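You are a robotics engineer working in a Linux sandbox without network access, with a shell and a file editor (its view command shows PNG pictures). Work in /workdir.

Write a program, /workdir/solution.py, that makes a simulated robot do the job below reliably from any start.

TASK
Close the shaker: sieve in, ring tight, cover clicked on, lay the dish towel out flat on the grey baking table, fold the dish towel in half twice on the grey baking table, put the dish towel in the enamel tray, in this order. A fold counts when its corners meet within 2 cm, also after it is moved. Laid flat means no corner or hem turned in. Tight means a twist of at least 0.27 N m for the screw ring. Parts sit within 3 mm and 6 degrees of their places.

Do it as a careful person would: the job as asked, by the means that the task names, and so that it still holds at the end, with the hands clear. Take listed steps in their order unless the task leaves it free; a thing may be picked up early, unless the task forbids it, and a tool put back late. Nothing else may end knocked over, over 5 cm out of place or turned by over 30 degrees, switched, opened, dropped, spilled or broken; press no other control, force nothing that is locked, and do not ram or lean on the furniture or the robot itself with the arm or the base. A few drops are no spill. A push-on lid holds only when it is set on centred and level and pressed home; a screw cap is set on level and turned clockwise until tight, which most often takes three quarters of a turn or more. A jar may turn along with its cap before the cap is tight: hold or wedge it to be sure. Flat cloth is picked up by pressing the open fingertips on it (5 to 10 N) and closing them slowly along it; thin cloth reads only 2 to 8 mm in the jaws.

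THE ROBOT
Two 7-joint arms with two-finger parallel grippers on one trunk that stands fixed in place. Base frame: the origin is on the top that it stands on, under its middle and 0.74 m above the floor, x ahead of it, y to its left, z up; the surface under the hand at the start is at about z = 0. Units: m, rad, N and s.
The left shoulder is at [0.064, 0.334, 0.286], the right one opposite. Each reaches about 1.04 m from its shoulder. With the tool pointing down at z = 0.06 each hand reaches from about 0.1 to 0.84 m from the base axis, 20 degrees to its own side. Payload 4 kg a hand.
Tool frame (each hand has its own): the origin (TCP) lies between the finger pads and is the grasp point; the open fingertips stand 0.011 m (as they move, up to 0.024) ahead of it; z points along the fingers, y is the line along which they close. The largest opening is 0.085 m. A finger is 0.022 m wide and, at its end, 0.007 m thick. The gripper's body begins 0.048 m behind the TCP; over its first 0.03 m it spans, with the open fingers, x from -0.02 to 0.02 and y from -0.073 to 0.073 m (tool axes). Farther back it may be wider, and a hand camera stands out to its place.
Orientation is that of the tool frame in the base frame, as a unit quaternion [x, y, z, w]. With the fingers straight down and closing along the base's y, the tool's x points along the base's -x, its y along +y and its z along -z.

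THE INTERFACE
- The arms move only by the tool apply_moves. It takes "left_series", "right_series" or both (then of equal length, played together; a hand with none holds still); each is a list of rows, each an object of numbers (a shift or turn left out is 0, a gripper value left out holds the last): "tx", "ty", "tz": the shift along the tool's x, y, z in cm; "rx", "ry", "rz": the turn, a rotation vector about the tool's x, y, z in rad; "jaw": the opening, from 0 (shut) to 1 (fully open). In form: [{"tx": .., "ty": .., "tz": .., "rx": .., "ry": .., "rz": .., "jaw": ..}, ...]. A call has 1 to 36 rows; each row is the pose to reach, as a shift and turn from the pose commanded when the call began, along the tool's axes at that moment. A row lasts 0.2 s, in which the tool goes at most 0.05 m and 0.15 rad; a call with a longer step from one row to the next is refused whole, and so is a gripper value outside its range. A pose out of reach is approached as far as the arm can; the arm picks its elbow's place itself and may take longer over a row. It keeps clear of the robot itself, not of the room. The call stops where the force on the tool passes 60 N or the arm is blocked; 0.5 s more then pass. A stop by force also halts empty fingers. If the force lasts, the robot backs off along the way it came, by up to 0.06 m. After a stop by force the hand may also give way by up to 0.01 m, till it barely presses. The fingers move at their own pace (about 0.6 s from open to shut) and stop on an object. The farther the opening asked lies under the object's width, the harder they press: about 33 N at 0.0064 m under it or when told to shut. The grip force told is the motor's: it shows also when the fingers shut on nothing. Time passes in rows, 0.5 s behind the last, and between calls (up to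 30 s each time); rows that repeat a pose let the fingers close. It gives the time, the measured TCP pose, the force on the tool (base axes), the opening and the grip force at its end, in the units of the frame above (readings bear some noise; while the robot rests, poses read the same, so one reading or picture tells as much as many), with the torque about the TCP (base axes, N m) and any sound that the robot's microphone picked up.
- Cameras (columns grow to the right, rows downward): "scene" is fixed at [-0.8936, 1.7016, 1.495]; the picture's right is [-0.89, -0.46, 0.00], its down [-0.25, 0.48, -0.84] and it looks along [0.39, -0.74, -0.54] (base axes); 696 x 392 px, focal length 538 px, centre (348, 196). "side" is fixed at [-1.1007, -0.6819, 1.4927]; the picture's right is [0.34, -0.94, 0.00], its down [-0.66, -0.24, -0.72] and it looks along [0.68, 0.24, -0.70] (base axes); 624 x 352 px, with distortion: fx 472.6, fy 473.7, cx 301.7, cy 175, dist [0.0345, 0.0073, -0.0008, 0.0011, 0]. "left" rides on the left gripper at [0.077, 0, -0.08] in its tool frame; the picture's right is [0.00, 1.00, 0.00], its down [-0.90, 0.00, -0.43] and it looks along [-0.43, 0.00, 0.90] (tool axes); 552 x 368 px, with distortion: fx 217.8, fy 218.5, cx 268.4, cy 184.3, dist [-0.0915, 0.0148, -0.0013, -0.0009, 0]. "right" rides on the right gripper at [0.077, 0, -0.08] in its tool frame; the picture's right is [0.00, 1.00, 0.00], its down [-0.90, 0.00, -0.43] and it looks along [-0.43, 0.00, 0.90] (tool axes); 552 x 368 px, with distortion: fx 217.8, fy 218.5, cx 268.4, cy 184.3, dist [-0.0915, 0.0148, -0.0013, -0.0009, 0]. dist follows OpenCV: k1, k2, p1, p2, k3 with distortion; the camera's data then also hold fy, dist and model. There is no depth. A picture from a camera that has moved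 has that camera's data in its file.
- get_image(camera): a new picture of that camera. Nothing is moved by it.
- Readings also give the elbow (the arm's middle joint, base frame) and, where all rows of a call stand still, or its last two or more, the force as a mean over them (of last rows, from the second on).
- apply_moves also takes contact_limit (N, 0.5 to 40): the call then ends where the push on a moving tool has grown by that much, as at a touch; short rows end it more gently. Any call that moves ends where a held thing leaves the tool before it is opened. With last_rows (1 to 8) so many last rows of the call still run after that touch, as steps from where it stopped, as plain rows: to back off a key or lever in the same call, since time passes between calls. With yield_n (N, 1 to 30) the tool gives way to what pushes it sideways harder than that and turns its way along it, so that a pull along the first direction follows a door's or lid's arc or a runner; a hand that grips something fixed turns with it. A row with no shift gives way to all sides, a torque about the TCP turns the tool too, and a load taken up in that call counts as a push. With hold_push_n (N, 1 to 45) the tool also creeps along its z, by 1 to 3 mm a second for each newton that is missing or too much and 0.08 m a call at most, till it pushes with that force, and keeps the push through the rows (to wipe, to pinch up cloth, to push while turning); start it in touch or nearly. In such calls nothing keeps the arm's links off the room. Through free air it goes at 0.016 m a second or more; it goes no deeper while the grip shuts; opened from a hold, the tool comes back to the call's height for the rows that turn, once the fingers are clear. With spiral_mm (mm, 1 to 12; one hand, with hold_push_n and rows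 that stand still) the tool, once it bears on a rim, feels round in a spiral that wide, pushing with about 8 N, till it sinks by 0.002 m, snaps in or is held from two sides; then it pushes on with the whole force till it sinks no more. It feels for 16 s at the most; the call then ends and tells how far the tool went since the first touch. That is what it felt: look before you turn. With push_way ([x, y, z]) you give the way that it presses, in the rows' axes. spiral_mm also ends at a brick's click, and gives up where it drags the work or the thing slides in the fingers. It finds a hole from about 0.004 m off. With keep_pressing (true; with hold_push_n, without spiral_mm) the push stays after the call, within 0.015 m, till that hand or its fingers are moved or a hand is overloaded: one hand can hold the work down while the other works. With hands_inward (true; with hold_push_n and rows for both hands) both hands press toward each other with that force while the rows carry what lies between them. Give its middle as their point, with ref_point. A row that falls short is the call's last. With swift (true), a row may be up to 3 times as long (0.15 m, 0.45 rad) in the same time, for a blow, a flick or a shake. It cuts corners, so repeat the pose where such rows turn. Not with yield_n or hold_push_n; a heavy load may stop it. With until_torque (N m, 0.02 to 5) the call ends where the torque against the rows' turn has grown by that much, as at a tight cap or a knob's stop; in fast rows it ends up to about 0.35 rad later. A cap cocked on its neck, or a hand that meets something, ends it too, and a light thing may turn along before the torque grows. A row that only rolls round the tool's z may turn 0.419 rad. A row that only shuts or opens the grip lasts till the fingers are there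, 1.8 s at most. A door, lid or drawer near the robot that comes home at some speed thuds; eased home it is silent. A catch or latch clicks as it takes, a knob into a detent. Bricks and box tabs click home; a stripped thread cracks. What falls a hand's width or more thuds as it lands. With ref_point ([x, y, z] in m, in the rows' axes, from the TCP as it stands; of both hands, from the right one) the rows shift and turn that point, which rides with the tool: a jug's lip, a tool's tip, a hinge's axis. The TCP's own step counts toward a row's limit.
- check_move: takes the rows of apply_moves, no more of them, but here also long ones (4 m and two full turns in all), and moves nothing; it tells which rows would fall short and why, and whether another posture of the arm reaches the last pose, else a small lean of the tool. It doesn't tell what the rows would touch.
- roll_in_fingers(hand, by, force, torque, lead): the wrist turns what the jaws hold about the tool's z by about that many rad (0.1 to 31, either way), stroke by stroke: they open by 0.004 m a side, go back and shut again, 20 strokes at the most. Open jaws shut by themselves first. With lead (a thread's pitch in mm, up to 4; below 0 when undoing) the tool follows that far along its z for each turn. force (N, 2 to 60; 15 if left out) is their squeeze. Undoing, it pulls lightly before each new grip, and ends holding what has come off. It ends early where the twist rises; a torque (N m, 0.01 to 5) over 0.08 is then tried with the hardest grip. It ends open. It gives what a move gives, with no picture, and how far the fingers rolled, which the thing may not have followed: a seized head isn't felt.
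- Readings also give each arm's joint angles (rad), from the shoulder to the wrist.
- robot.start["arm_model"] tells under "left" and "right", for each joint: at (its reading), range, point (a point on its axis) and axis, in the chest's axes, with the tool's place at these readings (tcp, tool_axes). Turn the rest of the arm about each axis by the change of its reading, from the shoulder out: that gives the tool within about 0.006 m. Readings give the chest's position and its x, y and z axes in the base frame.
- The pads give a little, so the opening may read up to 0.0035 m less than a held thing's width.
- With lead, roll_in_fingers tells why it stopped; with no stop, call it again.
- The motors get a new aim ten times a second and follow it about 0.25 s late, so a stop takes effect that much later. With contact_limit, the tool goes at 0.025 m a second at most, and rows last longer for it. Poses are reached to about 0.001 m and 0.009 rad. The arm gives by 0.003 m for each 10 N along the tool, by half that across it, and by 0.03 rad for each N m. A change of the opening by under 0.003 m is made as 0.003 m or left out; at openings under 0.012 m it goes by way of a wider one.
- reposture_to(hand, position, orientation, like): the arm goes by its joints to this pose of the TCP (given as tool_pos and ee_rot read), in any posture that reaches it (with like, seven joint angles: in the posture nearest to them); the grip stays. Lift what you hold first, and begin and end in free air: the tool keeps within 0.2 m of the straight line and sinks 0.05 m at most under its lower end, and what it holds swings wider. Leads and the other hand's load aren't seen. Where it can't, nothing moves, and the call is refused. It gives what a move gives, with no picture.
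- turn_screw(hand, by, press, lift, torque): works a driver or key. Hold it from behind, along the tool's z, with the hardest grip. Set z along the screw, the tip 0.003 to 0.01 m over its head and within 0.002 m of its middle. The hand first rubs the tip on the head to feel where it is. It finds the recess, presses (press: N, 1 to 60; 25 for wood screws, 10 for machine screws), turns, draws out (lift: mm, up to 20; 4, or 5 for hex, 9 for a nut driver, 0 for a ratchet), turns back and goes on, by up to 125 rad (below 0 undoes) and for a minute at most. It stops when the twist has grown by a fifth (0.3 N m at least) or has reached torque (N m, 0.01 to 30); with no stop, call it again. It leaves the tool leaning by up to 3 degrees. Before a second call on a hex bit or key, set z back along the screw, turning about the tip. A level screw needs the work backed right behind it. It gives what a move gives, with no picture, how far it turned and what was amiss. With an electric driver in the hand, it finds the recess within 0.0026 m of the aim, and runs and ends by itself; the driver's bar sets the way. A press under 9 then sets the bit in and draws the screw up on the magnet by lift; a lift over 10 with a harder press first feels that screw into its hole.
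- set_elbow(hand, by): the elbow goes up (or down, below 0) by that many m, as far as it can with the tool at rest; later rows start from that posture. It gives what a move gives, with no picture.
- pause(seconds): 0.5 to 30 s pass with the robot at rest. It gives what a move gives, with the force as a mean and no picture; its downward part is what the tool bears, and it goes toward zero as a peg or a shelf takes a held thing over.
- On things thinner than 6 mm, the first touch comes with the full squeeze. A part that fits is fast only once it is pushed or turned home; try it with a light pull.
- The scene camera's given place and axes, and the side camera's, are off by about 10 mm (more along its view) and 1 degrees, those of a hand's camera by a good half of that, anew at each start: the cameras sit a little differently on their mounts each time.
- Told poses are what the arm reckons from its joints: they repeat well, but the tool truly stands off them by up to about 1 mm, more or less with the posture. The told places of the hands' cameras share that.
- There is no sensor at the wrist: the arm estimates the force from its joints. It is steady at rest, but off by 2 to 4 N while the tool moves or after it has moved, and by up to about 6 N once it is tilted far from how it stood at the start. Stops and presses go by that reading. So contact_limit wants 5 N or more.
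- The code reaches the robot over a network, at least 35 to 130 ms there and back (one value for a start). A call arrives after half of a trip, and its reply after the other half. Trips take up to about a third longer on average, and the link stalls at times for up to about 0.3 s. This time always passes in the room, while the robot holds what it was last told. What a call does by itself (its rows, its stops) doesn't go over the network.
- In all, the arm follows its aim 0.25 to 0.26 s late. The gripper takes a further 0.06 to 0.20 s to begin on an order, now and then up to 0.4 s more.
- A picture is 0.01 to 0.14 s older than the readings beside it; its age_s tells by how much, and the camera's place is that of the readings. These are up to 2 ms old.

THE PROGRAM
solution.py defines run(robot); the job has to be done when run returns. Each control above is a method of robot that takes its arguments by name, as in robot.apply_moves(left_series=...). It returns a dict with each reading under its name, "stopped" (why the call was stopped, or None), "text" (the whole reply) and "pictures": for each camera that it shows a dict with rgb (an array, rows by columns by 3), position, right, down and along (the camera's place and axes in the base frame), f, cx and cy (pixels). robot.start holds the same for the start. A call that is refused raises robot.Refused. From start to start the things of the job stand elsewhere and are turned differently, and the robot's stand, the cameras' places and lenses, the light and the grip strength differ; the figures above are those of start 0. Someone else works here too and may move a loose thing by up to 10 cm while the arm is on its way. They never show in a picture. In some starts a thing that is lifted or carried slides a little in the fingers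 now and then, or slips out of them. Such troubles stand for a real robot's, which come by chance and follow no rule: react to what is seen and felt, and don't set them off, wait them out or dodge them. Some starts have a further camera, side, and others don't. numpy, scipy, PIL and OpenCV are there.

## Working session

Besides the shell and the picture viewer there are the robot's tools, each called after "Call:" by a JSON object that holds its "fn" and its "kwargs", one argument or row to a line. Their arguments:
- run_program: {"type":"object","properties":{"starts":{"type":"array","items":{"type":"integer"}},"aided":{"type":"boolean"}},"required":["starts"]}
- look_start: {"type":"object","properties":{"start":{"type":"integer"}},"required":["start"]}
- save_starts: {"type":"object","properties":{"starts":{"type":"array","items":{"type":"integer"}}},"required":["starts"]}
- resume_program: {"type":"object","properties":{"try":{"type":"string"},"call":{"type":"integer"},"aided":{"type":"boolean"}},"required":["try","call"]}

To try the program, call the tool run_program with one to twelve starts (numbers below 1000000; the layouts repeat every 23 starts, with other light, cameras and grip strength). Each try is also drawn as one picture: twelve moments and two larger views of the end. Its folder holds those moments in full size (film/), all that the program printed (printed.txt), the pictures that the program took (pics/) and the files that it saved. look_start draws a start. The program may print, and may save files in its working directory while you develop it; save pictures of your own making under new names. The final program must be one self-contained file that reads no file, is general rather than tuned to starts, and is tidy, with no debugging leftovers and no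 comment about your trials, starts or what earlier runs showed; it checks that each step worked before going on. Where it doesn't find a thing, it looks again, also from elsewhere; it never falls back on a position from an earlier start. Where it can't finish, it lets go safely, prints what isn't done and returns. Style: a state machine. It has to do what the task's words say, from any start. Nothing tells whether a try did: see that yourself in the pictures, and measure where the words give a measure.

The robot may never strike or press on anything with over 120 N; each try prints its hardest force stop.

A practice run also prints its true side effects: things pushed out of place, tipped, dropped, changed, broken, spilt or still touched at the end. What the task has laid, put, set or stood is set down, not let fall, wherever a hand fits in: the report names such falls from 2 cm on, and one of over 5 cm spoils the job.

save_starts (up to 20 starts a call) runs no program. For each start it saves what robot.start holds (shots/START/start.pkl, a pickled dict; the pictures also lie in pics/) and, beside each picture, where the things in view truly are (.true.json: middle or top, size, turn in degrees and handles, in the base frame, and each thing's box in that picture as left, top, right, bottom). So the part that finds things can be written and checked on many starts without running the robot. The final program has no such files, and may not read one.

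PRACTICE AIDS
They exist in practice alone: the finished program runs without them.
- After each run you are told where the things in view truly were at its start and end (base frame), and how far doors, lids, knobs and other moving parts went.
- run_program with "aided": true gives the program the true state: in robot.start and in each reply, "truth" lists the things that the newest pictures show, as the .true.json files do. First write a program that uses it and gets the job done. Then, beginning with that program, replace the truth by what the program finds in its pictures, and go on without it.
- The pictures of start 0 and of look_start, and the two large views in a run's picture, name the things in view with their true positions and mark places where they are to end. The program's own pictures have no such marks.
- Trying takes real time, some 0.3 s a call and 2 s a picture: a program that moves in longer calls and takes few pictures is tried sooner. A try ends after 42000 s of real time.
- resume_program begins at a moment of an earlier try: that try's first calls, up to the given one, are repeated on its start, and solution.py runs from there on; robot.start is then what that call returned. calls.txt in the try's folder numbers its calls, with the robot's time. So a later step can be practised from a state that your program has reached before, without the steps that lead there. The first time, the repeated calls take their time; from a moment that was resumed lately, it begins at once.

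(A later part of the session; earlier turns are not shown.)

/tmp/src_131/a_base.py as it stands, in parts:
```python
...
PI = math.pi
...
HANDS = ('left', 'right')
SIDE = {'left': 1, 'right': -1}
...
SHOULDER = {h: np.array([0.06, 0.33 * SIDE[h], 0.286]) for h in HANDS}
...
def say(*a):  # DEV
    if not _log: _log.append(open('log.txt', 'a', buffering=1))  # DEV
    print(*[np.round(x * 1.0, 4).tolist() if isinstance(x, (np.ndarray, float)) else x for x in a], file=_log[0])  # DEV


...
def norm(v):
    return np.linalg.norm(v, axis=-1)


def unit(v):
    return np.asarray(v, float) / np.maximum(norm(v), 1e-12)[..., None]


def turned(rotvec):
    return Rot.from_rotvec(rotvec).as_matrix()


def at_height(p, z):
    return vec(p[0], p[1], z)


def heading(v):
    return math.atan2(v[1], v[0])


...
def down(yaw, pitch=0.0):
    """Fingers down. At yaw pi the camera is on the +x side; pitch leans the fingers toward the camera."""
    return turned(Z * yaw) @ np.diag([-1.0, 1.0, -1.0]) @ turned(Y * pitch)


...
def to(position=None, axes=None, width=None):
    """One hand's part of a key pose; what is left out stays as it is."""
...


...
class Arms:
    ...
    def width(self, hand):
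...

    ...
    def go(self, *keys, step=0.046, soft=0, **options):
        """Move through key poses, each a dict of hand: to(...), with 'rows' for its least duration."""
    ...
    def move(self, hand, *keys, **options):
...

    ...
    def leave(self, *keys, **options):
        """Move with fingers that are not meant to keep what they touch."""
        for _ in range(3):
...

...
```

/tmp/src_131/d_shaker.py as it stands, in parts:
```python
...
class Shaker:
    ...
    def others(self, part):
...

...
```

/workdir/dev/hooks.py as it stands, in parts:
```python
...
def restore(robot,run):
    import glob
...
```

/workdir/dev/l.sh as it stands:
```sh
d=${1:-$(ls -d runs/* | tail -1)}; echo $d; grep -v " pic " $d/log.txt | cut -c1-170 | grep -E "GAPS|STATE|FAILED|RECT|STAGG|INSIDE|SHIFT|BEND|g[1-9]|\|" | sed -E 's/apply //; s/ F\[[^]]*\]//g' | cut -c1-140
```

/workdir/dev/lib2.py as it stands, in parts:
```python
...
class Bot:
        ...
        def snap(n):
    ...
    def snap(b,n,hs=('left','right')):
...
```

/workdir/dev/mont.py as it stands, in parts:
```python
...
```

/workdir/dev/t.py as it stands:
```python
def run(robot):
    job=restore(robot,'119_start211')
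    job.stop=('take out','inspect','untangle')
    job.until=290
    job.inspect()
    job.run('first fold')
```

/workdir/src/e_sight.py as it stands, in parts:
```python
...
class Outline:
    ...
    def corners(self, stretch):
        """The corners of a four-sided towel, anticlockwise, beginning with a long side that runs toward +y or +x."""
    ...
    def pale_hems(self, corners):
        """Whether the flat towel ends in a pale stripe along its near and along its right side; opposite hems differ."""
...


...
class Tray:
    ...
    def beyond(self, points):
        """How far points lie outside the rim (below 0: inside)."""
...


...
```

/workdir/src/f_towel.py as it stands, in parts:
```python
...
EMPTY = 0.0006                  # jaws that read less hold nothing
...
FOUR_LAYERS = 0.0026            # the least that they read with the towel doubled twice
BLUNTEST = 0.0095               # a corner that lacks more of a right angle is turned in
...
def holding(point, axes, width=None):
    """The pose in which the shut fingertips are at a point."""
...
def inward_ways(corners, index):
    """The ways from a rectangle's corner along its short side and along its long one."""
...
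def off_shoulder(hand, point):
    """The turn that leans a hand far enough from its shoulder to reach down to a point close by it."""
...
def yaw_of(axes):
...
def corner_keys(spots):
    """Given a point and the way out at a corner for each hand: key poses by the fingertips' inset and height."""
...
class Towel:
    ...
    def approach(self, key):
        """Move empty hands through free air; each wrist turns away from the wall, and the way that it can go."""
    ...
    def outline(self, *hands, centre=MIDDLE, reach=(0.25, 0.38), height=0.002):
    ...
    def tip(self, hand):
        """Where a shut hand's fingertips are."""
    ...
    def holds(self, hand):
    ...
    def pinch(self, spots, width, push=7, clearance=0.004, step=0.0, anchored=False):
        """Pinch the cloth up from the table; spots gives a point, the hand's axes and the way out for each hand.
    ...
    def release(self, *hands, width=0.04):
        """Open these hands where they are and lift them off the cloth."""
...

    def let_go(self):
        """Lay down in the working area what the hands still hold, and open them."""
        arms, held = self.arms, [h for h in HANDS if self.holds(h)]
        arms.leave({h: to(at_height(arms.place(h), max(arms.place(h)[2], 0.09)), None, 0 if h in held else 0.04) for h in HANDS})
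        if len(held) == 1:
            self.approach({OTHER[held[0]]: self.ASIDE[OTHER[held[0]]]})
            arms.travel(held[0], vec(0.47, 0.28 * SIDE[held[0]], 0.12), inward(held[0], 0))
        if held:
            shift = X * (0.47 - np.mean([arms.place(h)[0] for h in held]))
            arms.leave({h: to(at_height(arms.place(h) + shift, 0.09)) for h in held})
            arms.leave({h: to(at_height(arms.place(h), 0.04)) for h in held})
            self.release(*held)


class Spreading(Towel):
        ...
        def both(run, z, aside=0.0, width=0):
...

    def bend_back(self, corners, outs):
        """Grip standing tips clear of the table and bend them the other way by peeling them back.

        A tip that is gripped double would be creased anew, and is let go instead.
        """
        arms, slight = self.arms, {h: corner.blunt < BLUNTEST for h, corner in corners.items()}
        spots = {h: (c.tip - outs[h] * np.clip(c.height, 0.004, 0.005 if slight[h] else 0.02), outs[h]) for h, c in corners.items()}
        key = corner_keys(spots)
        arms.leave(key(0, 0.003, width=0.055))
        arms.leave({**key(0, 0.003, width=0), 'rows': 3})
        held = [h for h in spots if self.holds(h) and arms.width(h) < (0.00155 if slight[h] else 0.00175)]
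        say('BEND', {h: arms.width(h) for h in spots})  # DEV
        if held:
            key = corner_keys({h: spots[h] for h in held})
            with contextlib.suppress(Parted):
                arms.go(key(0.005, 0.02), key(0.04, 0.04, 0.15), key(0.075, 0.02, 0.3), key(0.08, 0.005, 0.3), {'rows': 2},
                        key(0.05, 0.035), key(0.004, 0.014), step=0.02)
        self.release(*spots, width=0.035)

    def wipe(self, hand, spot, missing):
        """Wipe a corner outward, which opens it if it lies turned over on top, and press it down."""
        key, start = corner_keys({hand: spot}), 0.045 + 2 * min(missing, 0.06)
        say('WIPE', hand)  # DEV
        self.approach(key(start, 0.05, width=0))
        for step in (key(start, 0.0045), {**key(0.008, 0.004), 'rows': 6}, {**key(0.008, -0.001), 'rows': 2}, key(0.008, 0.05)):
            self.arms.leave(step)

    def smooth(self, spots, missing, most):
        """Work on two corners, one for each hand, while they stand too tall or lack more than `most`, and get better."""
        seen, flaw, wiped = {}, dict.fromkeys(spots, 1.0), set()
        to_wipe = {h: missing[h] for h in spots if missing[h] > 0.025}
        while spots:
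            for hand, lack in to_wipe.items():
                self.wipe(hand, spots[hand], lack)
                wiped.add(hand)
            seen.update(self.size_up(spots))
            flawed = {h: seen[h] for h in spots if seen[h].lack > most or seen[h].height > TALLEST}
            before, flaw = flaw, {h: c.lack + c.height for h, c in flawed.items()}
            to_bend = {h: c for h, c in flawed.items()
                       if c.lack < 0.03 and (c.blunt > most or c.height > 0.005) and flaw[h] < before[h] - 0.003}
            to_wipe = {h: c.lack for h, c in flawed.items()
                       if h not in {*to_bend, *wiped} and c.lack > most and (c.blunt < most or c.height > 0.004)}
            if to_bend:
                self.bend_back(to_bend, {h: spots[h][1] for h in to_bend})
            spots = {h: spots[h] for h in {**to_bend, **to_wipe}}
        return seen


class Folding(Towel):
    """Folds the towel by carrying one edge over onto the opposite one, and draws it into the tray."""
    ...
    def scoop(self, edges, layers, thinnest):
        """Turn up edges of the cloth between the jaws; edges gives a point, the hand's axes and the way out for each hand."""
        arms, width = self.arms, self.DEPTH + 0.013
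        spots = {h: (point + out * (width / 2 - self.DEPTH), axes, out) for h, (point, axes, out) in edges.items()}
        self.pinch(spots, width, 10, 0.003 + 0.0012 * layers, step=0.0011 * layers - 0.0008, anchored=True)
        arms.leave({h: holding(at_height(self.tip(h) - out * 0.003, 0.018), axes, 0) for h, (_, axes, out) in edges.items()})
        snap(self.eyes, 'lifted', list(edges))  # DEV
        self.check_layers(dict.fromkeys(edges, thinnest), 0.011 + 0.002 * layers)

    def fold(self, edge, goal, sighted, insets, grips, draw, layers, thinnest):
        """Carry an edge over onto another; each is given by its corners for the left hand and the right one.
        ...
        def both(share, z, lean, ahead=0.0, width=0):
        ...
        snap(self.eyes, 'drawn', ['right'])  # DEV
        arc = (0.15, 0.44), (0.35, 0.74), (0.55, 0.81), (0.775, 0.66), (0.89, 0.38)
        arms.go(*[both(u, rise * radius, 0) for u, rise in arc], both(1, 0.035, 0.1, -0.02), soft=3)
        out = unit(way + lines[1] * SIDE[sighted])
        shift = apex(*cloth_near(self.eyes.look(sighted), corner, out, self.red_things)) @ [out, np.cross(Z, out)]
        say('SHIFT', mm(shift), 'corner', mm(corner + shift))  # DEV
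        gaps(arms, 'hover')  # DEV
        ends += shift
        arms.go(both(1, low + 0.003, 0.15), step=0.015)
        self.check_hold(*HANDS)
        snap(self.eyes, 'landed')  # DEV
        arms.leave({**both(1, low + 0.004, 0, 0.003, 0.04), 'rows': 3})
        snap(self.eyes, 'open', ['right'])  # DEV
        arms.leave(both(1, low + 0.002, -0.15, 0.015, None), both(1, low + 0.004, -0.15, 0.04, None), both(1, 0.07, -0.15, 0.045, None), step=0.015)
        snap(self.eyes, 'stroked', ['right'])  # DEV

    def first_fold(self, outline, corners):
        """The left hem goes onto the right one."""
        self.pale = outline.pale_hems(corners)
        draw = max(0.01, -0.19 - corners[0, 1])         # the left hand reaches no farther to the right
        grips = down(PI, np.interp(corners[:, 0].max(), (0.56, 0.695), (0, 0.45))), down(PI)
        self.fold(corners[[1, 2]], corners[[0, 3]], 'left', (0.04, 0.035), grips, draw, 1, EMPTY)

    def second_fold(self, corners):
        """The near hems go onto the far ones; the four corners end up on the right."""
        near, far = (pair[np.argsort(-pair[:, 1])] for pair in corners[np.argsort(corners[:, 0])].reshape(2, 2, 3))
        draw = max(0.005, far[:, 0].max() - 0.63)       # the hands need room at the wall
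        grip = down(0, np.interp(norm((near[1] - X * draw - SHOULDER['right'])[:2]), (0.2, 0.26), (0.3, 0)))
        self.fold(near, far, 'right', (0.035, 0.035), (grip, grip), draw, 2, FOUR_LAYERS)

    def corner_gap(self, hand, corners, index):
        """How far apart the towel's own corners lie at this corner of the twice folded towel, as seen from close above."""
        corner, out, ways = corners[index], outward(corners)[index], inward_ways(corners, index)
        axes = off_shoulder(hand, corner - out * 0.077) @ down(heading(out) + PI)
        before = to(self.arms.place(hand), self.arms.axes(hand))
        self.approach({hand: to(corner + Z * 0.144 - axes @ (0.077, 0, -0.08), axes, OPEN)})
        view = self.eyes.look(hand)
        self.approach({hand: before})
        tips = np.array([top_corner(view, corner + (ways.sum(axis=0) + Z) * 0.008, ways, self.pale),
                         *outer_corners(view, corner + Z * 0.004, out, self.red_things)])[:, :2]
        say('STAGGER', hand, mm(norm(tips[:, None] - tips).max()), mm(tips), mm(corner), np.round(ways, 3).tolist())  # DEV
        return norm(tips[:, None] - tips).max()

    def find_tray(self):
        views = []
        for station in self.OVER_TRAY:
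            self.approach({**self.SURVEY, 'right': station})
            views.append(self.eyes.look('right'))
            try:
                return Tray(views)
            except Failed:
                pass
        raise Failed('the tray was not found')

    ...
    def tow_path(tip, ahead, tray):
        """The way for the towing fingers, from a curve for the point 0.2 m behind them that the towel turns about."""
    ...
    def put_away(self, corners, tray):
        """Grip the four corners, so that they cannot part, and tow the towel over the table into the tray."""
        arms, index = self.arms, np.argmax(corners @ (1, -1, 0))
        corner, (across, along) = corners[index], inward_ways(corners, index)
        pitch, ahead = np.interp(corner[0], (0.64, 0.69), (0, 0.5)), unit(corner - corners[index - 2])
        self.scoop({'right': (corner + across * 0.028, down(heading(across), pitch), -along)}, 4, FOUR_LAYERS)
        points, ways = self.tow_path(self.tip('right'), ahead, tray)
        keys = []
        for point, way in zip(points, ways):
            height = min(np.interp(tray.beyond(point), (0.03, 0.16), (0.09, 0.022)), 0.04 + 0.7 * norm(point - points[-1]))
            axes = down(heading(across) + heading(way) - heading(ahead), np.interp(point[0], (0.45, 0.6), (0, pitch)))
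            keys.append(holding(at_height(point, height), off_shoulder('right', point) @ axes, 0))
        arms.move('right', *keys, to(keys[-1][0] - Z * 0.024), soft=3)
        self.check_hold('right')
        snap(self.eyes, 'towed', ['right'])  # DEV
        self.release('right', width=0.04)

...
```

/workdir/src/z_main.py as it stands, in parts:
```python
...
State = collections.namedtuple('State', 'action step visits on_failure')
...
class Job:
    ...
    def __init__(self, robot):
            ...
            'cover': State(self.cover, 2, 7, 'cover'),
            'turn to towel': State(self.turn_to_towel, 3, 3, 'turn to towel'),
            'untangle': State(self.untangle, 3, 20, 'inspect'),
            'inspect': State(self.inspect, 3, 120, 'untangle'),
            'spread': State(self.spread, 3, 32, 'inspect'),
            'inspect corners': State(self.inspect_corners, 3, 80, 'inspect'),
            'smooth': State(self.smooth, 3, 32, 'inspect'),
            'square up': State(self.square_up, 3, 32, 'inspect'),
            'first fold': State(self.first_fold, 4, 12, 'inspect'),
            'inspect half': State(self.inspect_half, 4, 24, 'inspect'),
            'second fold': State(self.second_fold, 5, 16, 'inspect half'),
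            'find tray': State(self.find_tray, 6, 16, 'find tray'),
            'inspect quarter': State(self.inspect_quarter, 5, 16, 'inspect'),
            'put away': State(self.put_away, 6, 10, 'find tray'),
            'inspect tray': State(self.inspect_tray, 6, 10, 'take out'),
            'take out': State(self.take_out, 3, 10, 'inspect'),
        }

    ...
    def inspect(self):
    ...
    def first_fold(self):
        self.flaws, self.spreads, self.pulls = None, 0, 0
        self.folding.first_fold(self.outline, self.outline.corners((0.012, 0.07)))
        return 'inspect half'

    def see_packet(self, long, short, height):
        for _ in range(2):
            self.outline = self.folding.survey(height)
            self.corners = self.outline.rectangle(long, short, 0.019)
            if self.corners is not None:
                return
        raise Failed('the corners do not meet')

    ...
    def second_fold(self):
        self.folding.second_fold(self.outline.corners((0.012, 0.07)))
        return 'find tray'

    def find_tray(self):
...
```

View /workdir/v/a.png

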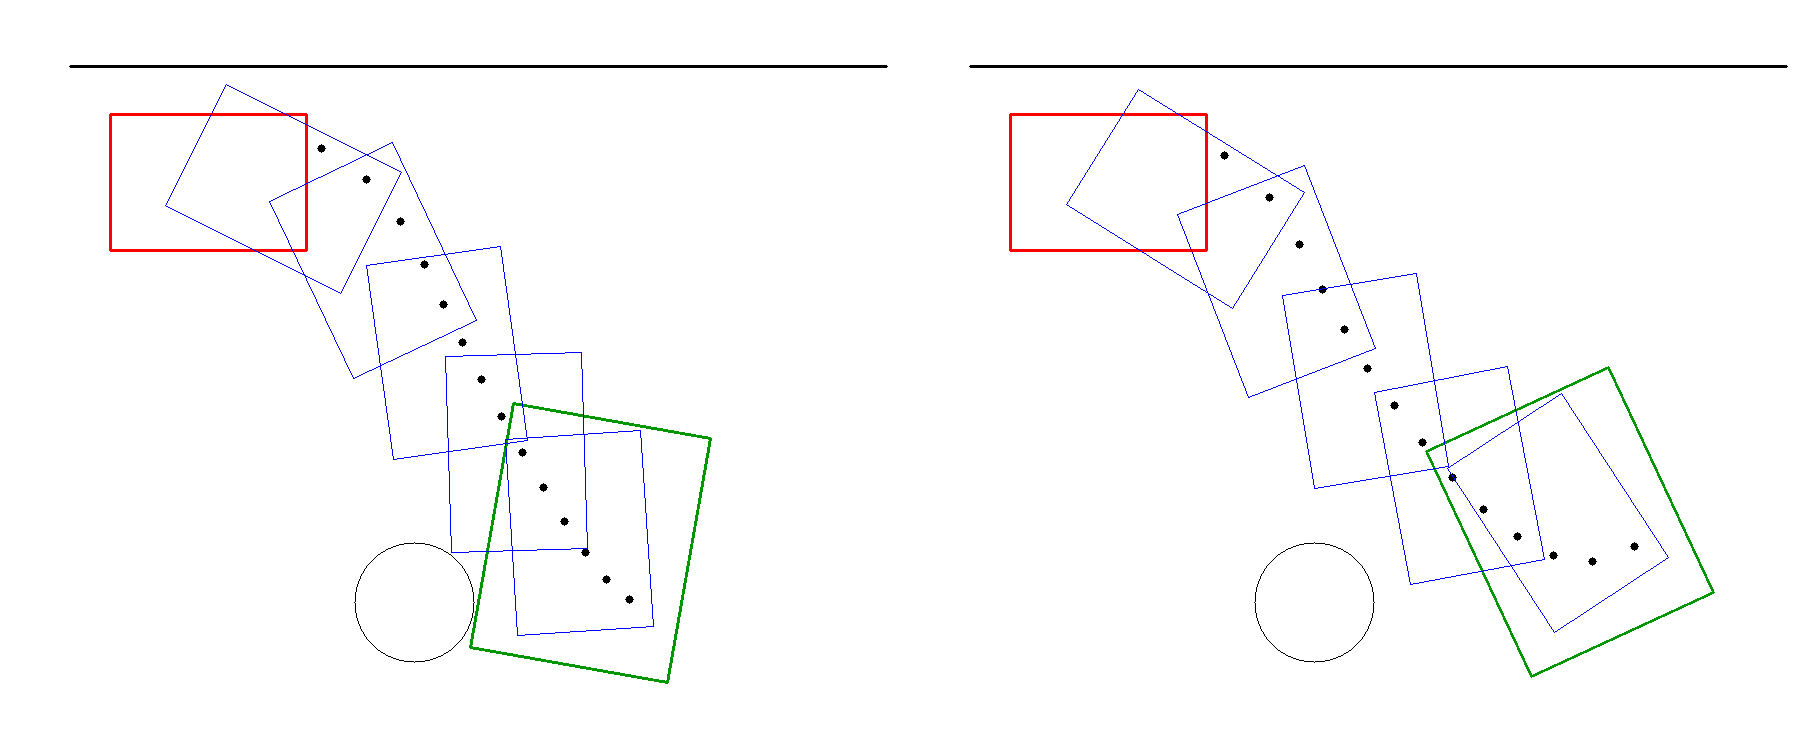

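```bash
cd /workdir/runs/135_start211; python3 ../../dev/mont.py /workdir/v/a.png 3 1.0 p021ropen.png p023rstroked.png p029r.png p035rshut.png p038rlifted.png p042r.png p045rlanded.png p047ropen.png p049rstroked.png
```

```text
(no output)
```

View /workdir/v/a.png

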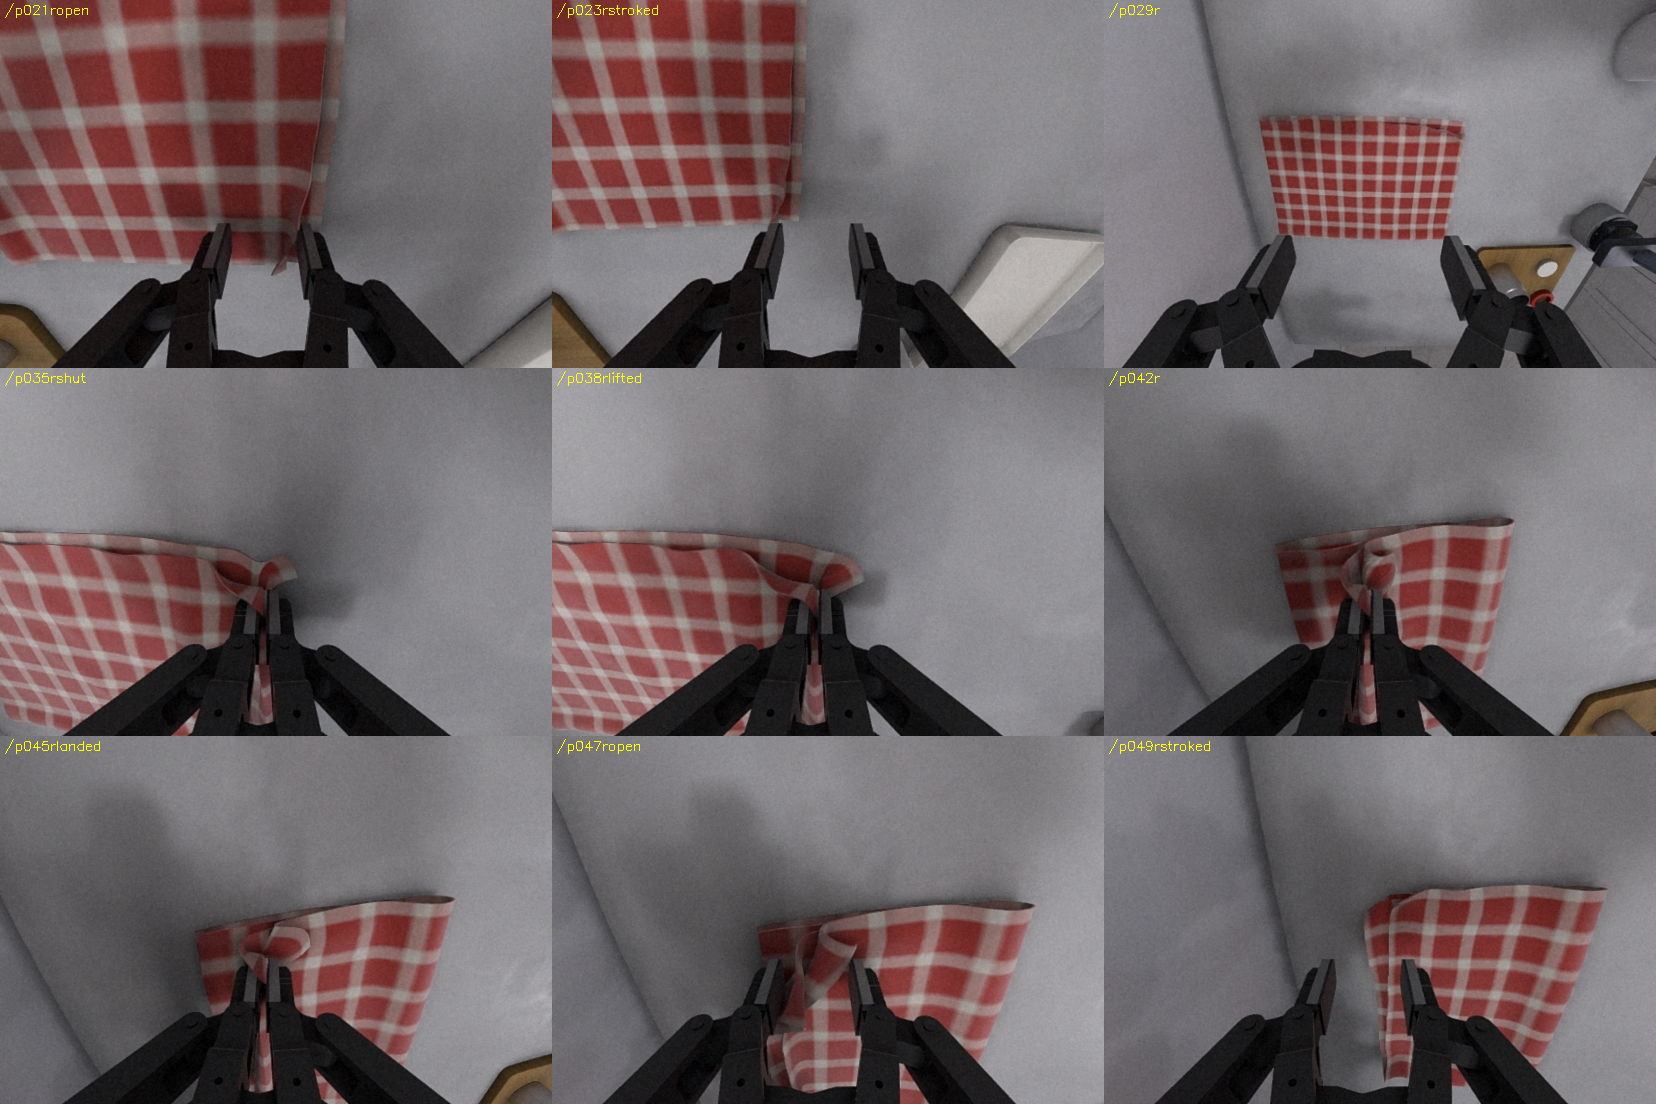

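```bash
cd /workdir; python3 - <<'EOF'
p='src/f_towel.py'; s=open(p).read()
a=s.index("    def bend_back(self, corners, outs):"); b=s.index("    def wipe(")
s=s[:a]+s[b:]
s=s.replace('''    def let_go(self):
''','''    def bend_back(self, spots, thickest, width=0.055):
        """Grip standing tips over these spots and bend them the other way by peeling them back; tells whether there were any.

        A tip that reads thicker than is given for its hand is gripped double. It would be creased anew, and is let go.
        """
        arms, key = self.arms, corner_keys(spots)
        arms.leave(key(0, 0.003, width=width))
        arms.leave({**key(0, 0.003, width=0), 'rows': 3})
        held = [h for h in spots if self.holds(h) and arms.width(h) < thickest[h]]
        say('BEND', {h: arms.width(h) for h in spots})  # DEV
        if held:
            key = corner_keys({h: spots[h] for h in held})
            with contextlib.suppress(Parted):
                arms.go(key(0.005, 0.02), key(0.04, 0.04, 0.15), key(0.075, 0.02, 0.3), key(0.08, 0.005, 0.3), {'rows': 2},
                        key(0.05, 0.035), key(0.004, 0.014), step=0.02)
        self.release(*spots, width=0.035)
        return bool(held)

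    def let_go(self):
''')
s=s.replace('''                self.bend_back(to_bend, {h: spots[h][1] for h in to_bend})
''','''                slight = {h: c.blunt < BLUNTEST for h, c in to_bend.items()}
                self.bend_back({h: (c.tip - spots[h][1] * np.clip(c.height, 0.004, 0.005 if slight[h] else 0.02), spots[h][1])
                                for h, c in to_bend.items()}, {h: 0.00155 if slight[h] else 0.00175 for h in to_bend})
''')
s=s.replace('''        arms.go(both(1, low + 0.003, 0.15), step=0.015)
''','''        arms.go(both(1, low + 0.003, 0.2), step=0.015)
''')
s=s.replace('''        arms.leave({**both(1, low + 0.004, 0, 0.003, 0.04), 'rows': 3})
        snap(self.eyes, 'open', ['right'])  # DEV
        arms.leave(both(1, low + 0.002, -0.15, 0.015, None), both(1, low + 0.004, -0.15, 0.04, None), both(1, 0.07, -0.15, 0.045, None), step=0.015)
        snap(self.eyes, 'stroked', ['right'])  # DEV
''','''        arms.leave({**both(1, low + 0.008, 0.15, 0.008, 0.04), 'rows': 3})
        snap(self.eyes, 'open', ['right'])  # DEV
        arms.leave(both(1, low + 0.012, 0, 0.03, None), both(1, 0.08, 0, 0.03, None), step=0.02)
        snap(self.eyes, 'stroked', ['right'])  # DEV

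    def dress(self, corner, out, layers):
        """Feel for a tip that stands up on top of the stack at this corner, and bend it back till it lies."""
        spots = {'right': (corner - out * 0.015 + Z * 0.002 * (layers + 1), out)}
        self.approach({**corner_keys(spots)(0, 0.05, width=0.06), 'left': self.SURVEY['left']})
        for _ in range(2):
            found = self.bend_back(spots, {'right': 0.0006 + 0.0006 * layers}, 0.06)
            snap(self.eyes, 'dressed', ['right'])  # DEV
            if not found:
                break
''')
open(p,'w').write(s)
p='src/z_main.py'; s=open(p).read()
s=s.replace("""            'inspect half': State(""","""            'dress half': State(self.dress_half, 4, 12, 'inspect half'),
            'inspect half': State(""")
s=s.replace("""            'find tray': State(""","""            'dress quarter': State(self.dress_quarter, 5, 16, 'find tray'),
            'find tray': State(""")
s=s.replace("""        self.folding.first_fold(self.outline, self.outline.corners((0.012, 0.07)))
        return 'inspect half'
""","""        self.corners = self.folding.first_fold(self.outline, self.outline.corners((0.012, 0.07)))
        return 'dress half'

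    def dress_half(self):
        for corner in self.corners:
            self.folding.dress(*corner, 2)
        return 'inspect half'
""")
s=s.replace("""        self.folding.second_fold(self.outline.corners((0.012, 0.07)))
        return 'find tray'
""","""        self.corners = self.folding.second_fold(self.outline.corners((0.012, 0.07)))
        return 'dress quarter'

    def dress_quarter(self):
        self.folding.dress(*self.corners[1], 4)
        return 'find tray'
""")
open(p,'w').write(s)
p='src/f_towel.py'; s=open(p).read()
s=s.replace("""        snap(self.eyes, 'stroked', ['right'])  # DEV
""","""        snap(self.eyes, 'stroked', ['right'])  # DEV
        return [(place - way * draw + shift, unit(way + lines[1] * SIDE[h])) for h, place in zip(HANDS, goal)]
""")
s=s.replace("        self.fold(corners[[1, 2]]","        return self.fold(corners[[1, 2]]").replace("        self.fold(near, far","        return self.fold(near, far")
open(p,'w').write(s)
EOF
sed -i 's/job.until=290/job.until=330/' dev/t.py; python3 dev/build.py dev/t.py
```

```text
(no output)
```

Call:
{"fn": "resume_program", "kwargs": {
  "try": "119_start211",
  "call": 106,
  "aided": true
}}

```text
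start 211: the program ran to its end; ended at 302 s after 93 calls; force stops 0; side effects: none; picture: runs/136_start211/film.png
truly, at the start (base frame, m): sieve top middle [0.263, 0.229, 0.018], turned -85.0 degrees; screw ring middle [0.047, 0.229, 0.02], turned -90.0 degrees; dust cover middle [0.08, 0.115, 0.019], turned -90.0 degrees; dish towel middle [0.193, -0.237, 0.025], its own corners [[0.267, -0.345, 0.001], [0.157, -0.23, 0.001], [0.082, -0.209, 0.013], [0.257, -0.311, 0.041]], 16% lying open; grey baking table top [0.33, -0.23, 0.0], turned 90.0 degrees; towel tray top [0.133, -0.55, 0.004], turned -100.0 degrees; shaker can middle [0.195, 0.125, 0.055], turned -90.0 degrees
truly, at the end (base frame, m): sieve top middle [0.263, 0.229, 0.018], turned -85.0 degrees; screw ring middle [0.047, 0.229, 0.02], turned -90.0 degrees; dust cover middle [0.08, 0.115, 0.019], turned -90.0 degrees; dish towel middle [0.537, -0.085, 0.005], its own corners [[0.4, -0.108, 0.001], [0.624, -0.192, 0.004], [0.632, -0.202, 0.002], [0.637, -0.199, 0.001]], 29% lying open; grey baking table top [0.33, -0.23, 0.0], turned 90.0 degrees; towel tray top [0.133, -0.55, 0.004], turned -100.0 degrees; shaker can middle [0.195, 0.125, 0.055], turned -90.0 degrees; small drying board middle [0.135, 0.16, 0.006], turned -90.0 degrees
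truly, parts that move: pink mailer left inner wall turns from 90 (shut) to 0 (open) degrees: 0 at the start, 0 to 0 on the way, 0 at the end; pink mailer left outer wall turns from 90 (shut) to 0 (open) degrees: 0 at the start, 0 to 0 on the way, 0 at the end; pink mailer front wall turns from 90 (shut) to 0 (open) degrees: 0 at the start, 0 to 0 on the way, 0 at the end; pink mailer left front ear turns from 90 (shut) to 0 (open) degrees: -0 at the start, -0 to -0 on the way, -0 at the end; pink mailer right outer wall turns from 90 (shut) to 0 (open) degrees: -0 at the start, -0 to -0 on the way, -0 at the end; pink mailer right front ear turns from 90 (shut) to 0 (open) degrees: -0 at the start, -0 to -0 on the way, -0 at the end
inspect quarter, at 300 s: the corners do not meet
```

```bash
cd /workdir; sh dev/l.sh
```

```text
runs/136_start211
GAPS survey (334 -257 3) (324 230 1) (663 245 1) (678 -247 4) 01:487 32:492 03:344 12:339 02:600 13:594 1.0
RECT [[677, -252], [666, 242], [324, 231], [343, -259]] sides [493, 343, 490, 334] bulge 5 skew 2 blunt [5, 2, 6, 2]
STATE first fold call 3 t 180.2
7 t=189.3(8) l [0.6285, 0.2107, 0.0267] w0.0029 g7 r [0.3588, 0.2015, 0.0256] w0.0029 g15
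GAPS shut (335 -251 4) (328 205 2) (663 223 3) (679 -239 4) 01:456 32:462 03:344 12:335 02:576 13:565 0.95
10 t=190.4(3) l [0.6275, 0.2051, 0.0346] w0.0023 g7 r [0.3577, 0.1942, 0.0334] w0.0023 g15
GAPS lifted (335 -251 4) (327 197 10) (663 216 10) (679 -239 4) 01:448 32:455 03:344 12:336 02:570 13:560 0.94
13 t=192.9(10) l [0.625, 0.2637, 0.0392] w0.0023 g7 r [0.3559, 0.254, 0.0395] w0.0023 g15
GAPS drawn (334 -205 4) (325 257 16) (661 274 15) (678 -192 4) 01:462 32:466 03:344 12:336 02:580 13:571 0.96
15 t=197.5(19) l [0.6372, -0.139, 0.0546] w0.0023 g7 r [0.3681, -0.148, 0.0598] w0.0023 g16
SHIFT [2, -5, 0] corner [679, -195, 0]
GAPS hover (334 -204 4) (337 -142 37) (673 -126 32) (678 -192 4) 01:70 32:71 03:344 12:336 02:348 13:346 0.51
17 t=199.3(8) l [0.6376, -0.165, 0.0308] w0.0023 g7 r [0.3666, -0.1736, 0.0332] w0.0023 g15
GAPS landed (334 -205 4) (336 -165 11) (674 -152 8) (678 -192 4) 01:40 32:40 03:344 12:338 02:344 13:343 0.5
GAPS open (333 -205 2) (339 -179 20) (673 -190 19) (677 -201 2) 01:32 32:20 03:344 12:334 02:340 13:339 0.5
GAPS stroked (333 -205 2) (339 -179 20) (673 -199 11) (677 -201 1) 01:32 32:10 03:344 12:334 02:340 13:339 0.5
STATE dress half call 23 t 203.5
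28 t=212.2(4) r [0.6648, -0.1876, 0.0347] w0.0000 g25
BEND {'right': 0.0}
GAPS dressed (333 -205 2) (339 -179 20) (673 -199 11) (677 -201 1) 01:32 32:10 03:344 12:334 02:340 13:339 0.5
35 t=222.9(6) r [0.347, -0.194, 0.0335] w0.0017 g35
BEND {'right': 0.0017}
36 t=226.7(18) r [0.3485, -0.1925, 0.0444] w0.0017 g35
GAPS dressed (330 -209 1) (331 -206 13) (670 -202 12) (675 -202 1) 01:12 32:12 03:345 12:339 02:340 13:344 0.51
41 t=232.4(6) r [0.346, -0.1947, 0.033] w0.0000 g28
BEND {'right': 0.0}
GAPS dressed (330 -209 1) (338 -198 17) (670 -202 12) (675 -202 1) 01:20 32:12 03:345 12:332 02:340 13:337 0.51
STATE inspect half call 44 t 234.8
GAPS survey (330 -209 1) (338 -198 17) (670 -202 12) (675 -202 1) 01:20 32:12 03:345 12:332 02:340 13:337 0.51
RECT [[333, -209], [675, -207], [671, 37], [325, 32]] sides [342, 244, 346, 241] bulge 6 skew -5 blunt [8, 7, 0, 7]
STATE second fold call 47 t 237.4
51 t=248.3(15) l [0.3574, -0.0075, 0.0258] w0.0029 g13 r [0.3641, -0.1735, 0.0261] w0.0029 g7
GAPS shut (354 -197 1) (351 -190 12) (666 -201 12) (671 -201 1) 01:13 32:12 03:317 12:315 02:312 13:320 0.47
54 t=249.4(6) l [0.3604, -0.0047, 0.0377] w0.0029 g13 r [0.3686, -0.1738, 0.0378] w0.0029 g7
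GAPS lifted (333 -206 3) (355 -191 24) (666 -201 12) (671 -201 1) 01:33 32:12 03:338 12:311 02:333 13:316 0.49
57 t=251.7(11) l [0.3103, -0.0061, 0.0393] w0.0029 g12 r [0.3173, -0.1756, 0.0393] w0.0029 g7
GAPS drawn (290 -208 3) (304 -194 26) (626 -198 12) (631 -198 1) 01:30 32:12 03:341 12:322 02:336 13:327 0.49
59 t=255.1(16) l [0.577, -0.0001, 0.0603] w0.0029 g12 r [0.5747, -0.1713, 0.0591] w0.0029 g7
SHIFT [4, 0, 0] corner [631, -203, 0]
GAPS hover (389 -113 3) (559 -189 47) (626 -199 12) (632 -198 1) 01:191 32:12 03:257 12:76 02:252 13:86 0.29
61 t=256.9(9) l [0.6035, -0.001, 0.0373] w0.0029 g13 r [0.6009, -0.1705, 0.0358] w0.0029 g7
GAPS landed (402 -108 1) (585 -190 27) (631 -200 9) (637 -198 1) 01:202 32:10 03:251 12:50 02:246 13:58 0.29
GAPS open (400 -108 1) (632 -194 9) (631 -201 6) (637 -198 1) 01:247 32:8 03:253 12:7 02:249 13:10 0.29
GAPS stroked (400 -108 1) (634 -195 5) (632 -201 4) (637 -198 1) 01:249 32:6 03:253 12:6 02:249 13:5 0.29
STATE dress quarter call 67 t 260.7
73 t=273.8(7) r [0.62, -0.1921, 0.0366] w0.0017 g35
BEND {'right': 0.0017}
74 t=277.4(15) r [0.6179, -0.1894, 0.0479] w0.0017 g36
GAPS dressed (400 -108 1) (620 -190 4) (632 -202 2) (637 -199 1) 01:234 32:5 03:253 12:17 02:250 13:19 0.29
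79 t=283.4(8) r [0.6202, -0.1916, 0.0379] w0.0017 g35
BEND {'right': 0.0017}
80 t=287.0(15) r [0.6182, -0.1892, 0.0476] w0.0017 g35
GAPS dressed (400 -108 1) (624 -192 4) (632 -202 2) (637 -199 1) 01:239 32:5 03:253 12:12 02:250 13:15 0.29
STATE find tray call 83 t 289.6
STATE inspect quarter call 86 t 294.6
GAPS survey (400 -108 1) (624 -192 4) (632 -202 2) (637 -199 1) 01:239 32:5 03:253 12:12 02:250 13:15 0.29
GAPS survey (400 -108 1) (624 -192 4) (632 -202 2) (637 -199 1) 01:239 32:5 03:253 12:12 02:250 13:15 0.29
FAILED inspect quarter the corners do not meet
STATE inspect call 93 t 301.5
```

```bash
cd /workdir; python3 - <<'EOF'
p='src/f_towel.py'; s=open(p).read()
a=s.index("    def dress(self"); b=s.index("    def corner_gap(")
s=s[:a]+'''    def dress(self, point, out, layers):
        """Feel for an edge of so many layers that stands up over this point, and bend it back."""
        spots = {'right': (point, out)}
        self.approach({**corner_keys(spots)(0, 0.05, width=0.055), 'left': self.SURVEY['left']})
        self.bend_back(spots, {'right': 0.0007 + 0.0012 * layers})
        snap(self.eyes, 'dressed', ['right'])  # DEV

    @staticmethod
    def near_grip(corner):
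        """The axes for an edge along x with which the right hand gets at the near hem by this corner."""
        return down(0, np.interp(norm((corner - SHOULDER['right'])[:2]), (0.2, 0.26), (0.3, 0)))

    @staticmethod
    def tow_grip(corners):
        """The edge at which the right hand takes the corner at the far right; it keeps off the wall."""
        index = np.argmax(corners @ (1, -1, 0))
        across, along = inward_ways(corners, index)
        return corners[index] + across * 0.028, down(heading(across), np.interp(corners[index, 0], (0.64, 0.69), (0, 0.5))), -along

    def crease(self, corners):
        """Raise a ridge where the lowest layer is to be gripped later; lying flat, it would slide off under the others."""
        across, along = inward_ways(corners, 3)
        near = corners[3] + along * 0.035, turned(Z * heading(along)) @ self.near_grip(corners[3]), -across
        for edge in (self.tow_grip(corners), near):
            self.scoop({'right': edge}, 1, EMPTY)
            self.release('right')
            snap(self.eyes, 'creased', ['right'])  # DEV

    def first_fold(self, outline, corners):
        """The left hem goes onto the right one."""
        self.pale = outline.pale_hems(corners)
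        self.crease(corners)
        draw = max(0.01, -0.19 - corners[0, 1])         # the left hand reaches no farther to the right
        grips = down(PI, np.interp(corners[:, 0].max(), (0.56, 0.695), (0, 0.45))), down(PI)
        for corner, out in self.fold(corners[[1, 2]], corners[[0, 3]], 'left', (0.04, 0.035), grips, draw, 1, EMPTY):
            self.dress(corner - out * 0.015 + Z * 0.009, out, 1)

    def second_fold(self, corners):
        """The near hems go onto the far ones; the four corners end up on the right."""
        near, far = (pair[np.argsort(-pair[:, 1])] for pair in corners[np.argsort(corners[:, 0])].reshape(2, 2, 3))
        draw = max(0.005, far[:, 0].max() - 0.63)       # the hands need room at the wall
        grips, way = [self.near_grip(near[1] - X * draw)] * 2, unit((far - near).sum(axis=0))
        _, (corner, _) = self.fold(near, far, 'right', (0.035, 0.035), grips, draw, 2, FOUR_LAYERS)
        self.dress(corner - way * 0.015 + np.cross(Z, way) * 0.03 + Z * 0.01, way, 2)

'''+s[b:]
a=s.index("        arms, index = self.arms, np.argmax(corners @ (1, -1, 0))\n        corner, (across, along)"); b=s.index("        arms.move('right', *keys, to(keys[-1][0] - Z * 0.024), soft=3)")
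s=s[:a]+'''        arms, edge = self.arms, self.tow_grip(corners)
        ahead, yaw = unit(edge[0] - corners.mean(axis=0)), yaw_of(edge[1]) 
        self.scoop({'right': edge}, 4, FOUR_LAYERS)
        points, ways = self.tow_path(self.tip('right'), ahead, tray)
        keys = []
        for point, way in zip(points, ways):
            height = min(np.interp(tray.beyond(point), (0.03, 0.16), (0.09, 0.022)), 0.04 + 0.7 * norm(point - points[-1]))
            axes = turned(Z * (heading(way) - heading(ahead))) @ edge[1]
            keys.append(holding(at_height(point, height), off_shoulder('right', point) @ axes, 0))
'''+s[b:]
s=s.replace("ahead, yaw = unit(edge[0] - corners.mean(axis=0)), yaw_of(edge[1]) \n","ahead = unit(edge[0] - corners.mean(axis=0))\n")
s=s.replace("self.pinch(spots, width, 10, 0.003 + 0.0012 * layers, step=0.0011 * layers - 0.0008, anchored=True)","self.pinch(spots, width, 8, 0.003 + 0.0012 * layers, step=0.0011 * layers - 0.0003, anchored=True)")
open(p,'w').write(s)
p='src/z_main.py'; s=open(p).read()
import re
s=s.replace("""            'dress half': State(self.dress_half, 4, 12, 'inspect half'),
""","").replace("""            'dress quarter': State(self.dress_quarter, 5, 16, 'find tray'),
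""","")
a=s.index("        self.corners = self.folding.first_fold("); b=s.index("    def see_packet")
s=s[:a]+"""        self.folding.first_fold(self.outline, self.outline.corners((0.012, 0.07)))
        return 'inspect half'

"""+s[b:]
a=s.index("        self.corners = self.folding.second_fold("); b=s.index("    def find_tray")
s=s[:a]+"""        self.folding.second_fold(self.outline.corners((0.012, 0.07)))
        return 'find tray'

"""+s[b:]
s=s.replace("State(self.first_fold, 4, 12, 'inspect')","State(self.first_fold, 4, 12, 'inspect half')")
open(p,'w').write(s)
EOF
cat > dev/t.py <<'EOF'
def run(robot):
    job=restore(robot,'119_start211')
    job.stop=('take out','inspect','untangle')
    job.until=330
    gap=job.folding.corner_gap
    job.folding.corner_gap=lambda *a: min(gap(*a),0.01)
    job.inspect()
    job.run('first fold')
EOF
python3 dev/build.py dev/t.py; cd /tmp/dry; python3 - <<'EOF'
import glob
exec(''.join(open(f).read() for f in sorted(glob.glob('/workdir/src/[a-z]_*.py')))+open('/workdir/dev/hooks.py').read())
c=np.array([[677,-252,0],[666,242,0],[324,231,0],[343,-259,0]])/1000
print(Folding.tow_grip(c), inward_ways(c,3))
EOF
```

```text
(array([ 0.64900615, -0.2525867 ,  0.        ]), array([[ 0.93212265,  0.02095348,  0.36153604],
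       [ 0.0195355 , -0.99978045,  0.0075771 ],
       [ 0.36161543,  0.        , -0.93232735]]), array([ 0.02226169, -0.99975218, -0.        ])) [[ 0.99978045  0.02095348  0.        ]
 [-0.03874639  0.99924908  0.        ]]
```

Call:
{"fn": "resume_program", "kwargs": {
  "try": "119_start211",
  "call": 106,
  "aided": true
}}

```text
start 211: the program ran to its end; ended at 291 s after 88 calls; force stops 0; side effects: none; picture: runs/137_start211/film.png
truly, at the start (base frame, m): sieve top middle [0.263, 0.229, 0.018], turned -85.0 degrees; screw ring middle [0.047, 0.229, 0.02], turned -90.0 degrees; dust cover middle [0.08, 0.115, 0.019], turned -90.0 degrees; dish towel middle [0.193, -0.237, 0.025], its own corners [[0.267, -0.345, 0.001], [0.157, -0.23, 0.001], [0.082, -0.209, 0.013], [0.257, -0.311, 0.041]], 16% lying open; grey baking table top [0.33, -0.23, 0.0], turned 90.0 degrees; towel tray top [0.133, -0.55, 0.004], turned -100.0 degrees; shaker can middle [0.195, 0.125, 0.055], turned -90.0 degrees
truly, at the end (base frame, m): sieve top middle [0.263, 0.229, 0.018], turned -85.0 degrees; screw ring middle [0.047, 0.229, 0.02], turned -90.0 degrees; dust cover middle [0.08, 0.115, 0.019], turned -90.0 degrees; dish towel middle [0.518, -0.094, 0.007], its own corners [[0.447, -0.226, 0.001], [0.43, -0.201, 0.006], [0.623, -0.195, 0.015], [0.638, -0.202, 0.001]], 29% lying open; grey baking table top [0.33, -0.23, 0.0], turned 90.0 degrees; towel tray top [0.133, -0.55, 0.004], turned -100.0 degrees; shaker can middle [0.195, 0.125, 0.055], turned -90.0 degrees; small drying board middle [0.135, 0.16, 0.006], turned -90.0 degrees
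truly, parts that move: pink mailer front wall turns from 90 (shut) to 0 (open) degrees: 0 at the start, 0 to 0 on the way, 0 at the end; pink mailer right outer wall turns from 90 (shut) to 0 (open) degrees: -0 at the start, -0 to -0 on the way, -0 at the end; pink mailer left outer wall turns from 90 (shut) to 0 (open) degrees: 0 at the start, 0 to 0 on the way, 0 at the end; pink mailer right front ear turns from 90 (shut) to 0 (open) degrees: -0 at the start, -0 to -0 on the way, -0 at the end; pink mailer left front ear turns from 90 (shut) to 0 (open) degrees: -0 at the start, -0 to -0 on the way, -0 at the end; pink mailer right inner wall turns from 90 (shut) to 0 (open) degrees: 0 at the start, 0 to 0 on the way, 0 at the end; pink mailer left inner wall turns from 90 (shut) to 0 (open) degrees: 0 at the start, 0 to 0 on the way, 0 at the end
second fold, at 274 s: the left hand would come too near the furniture
inspect half, at 289 s: the corners do not meet
```

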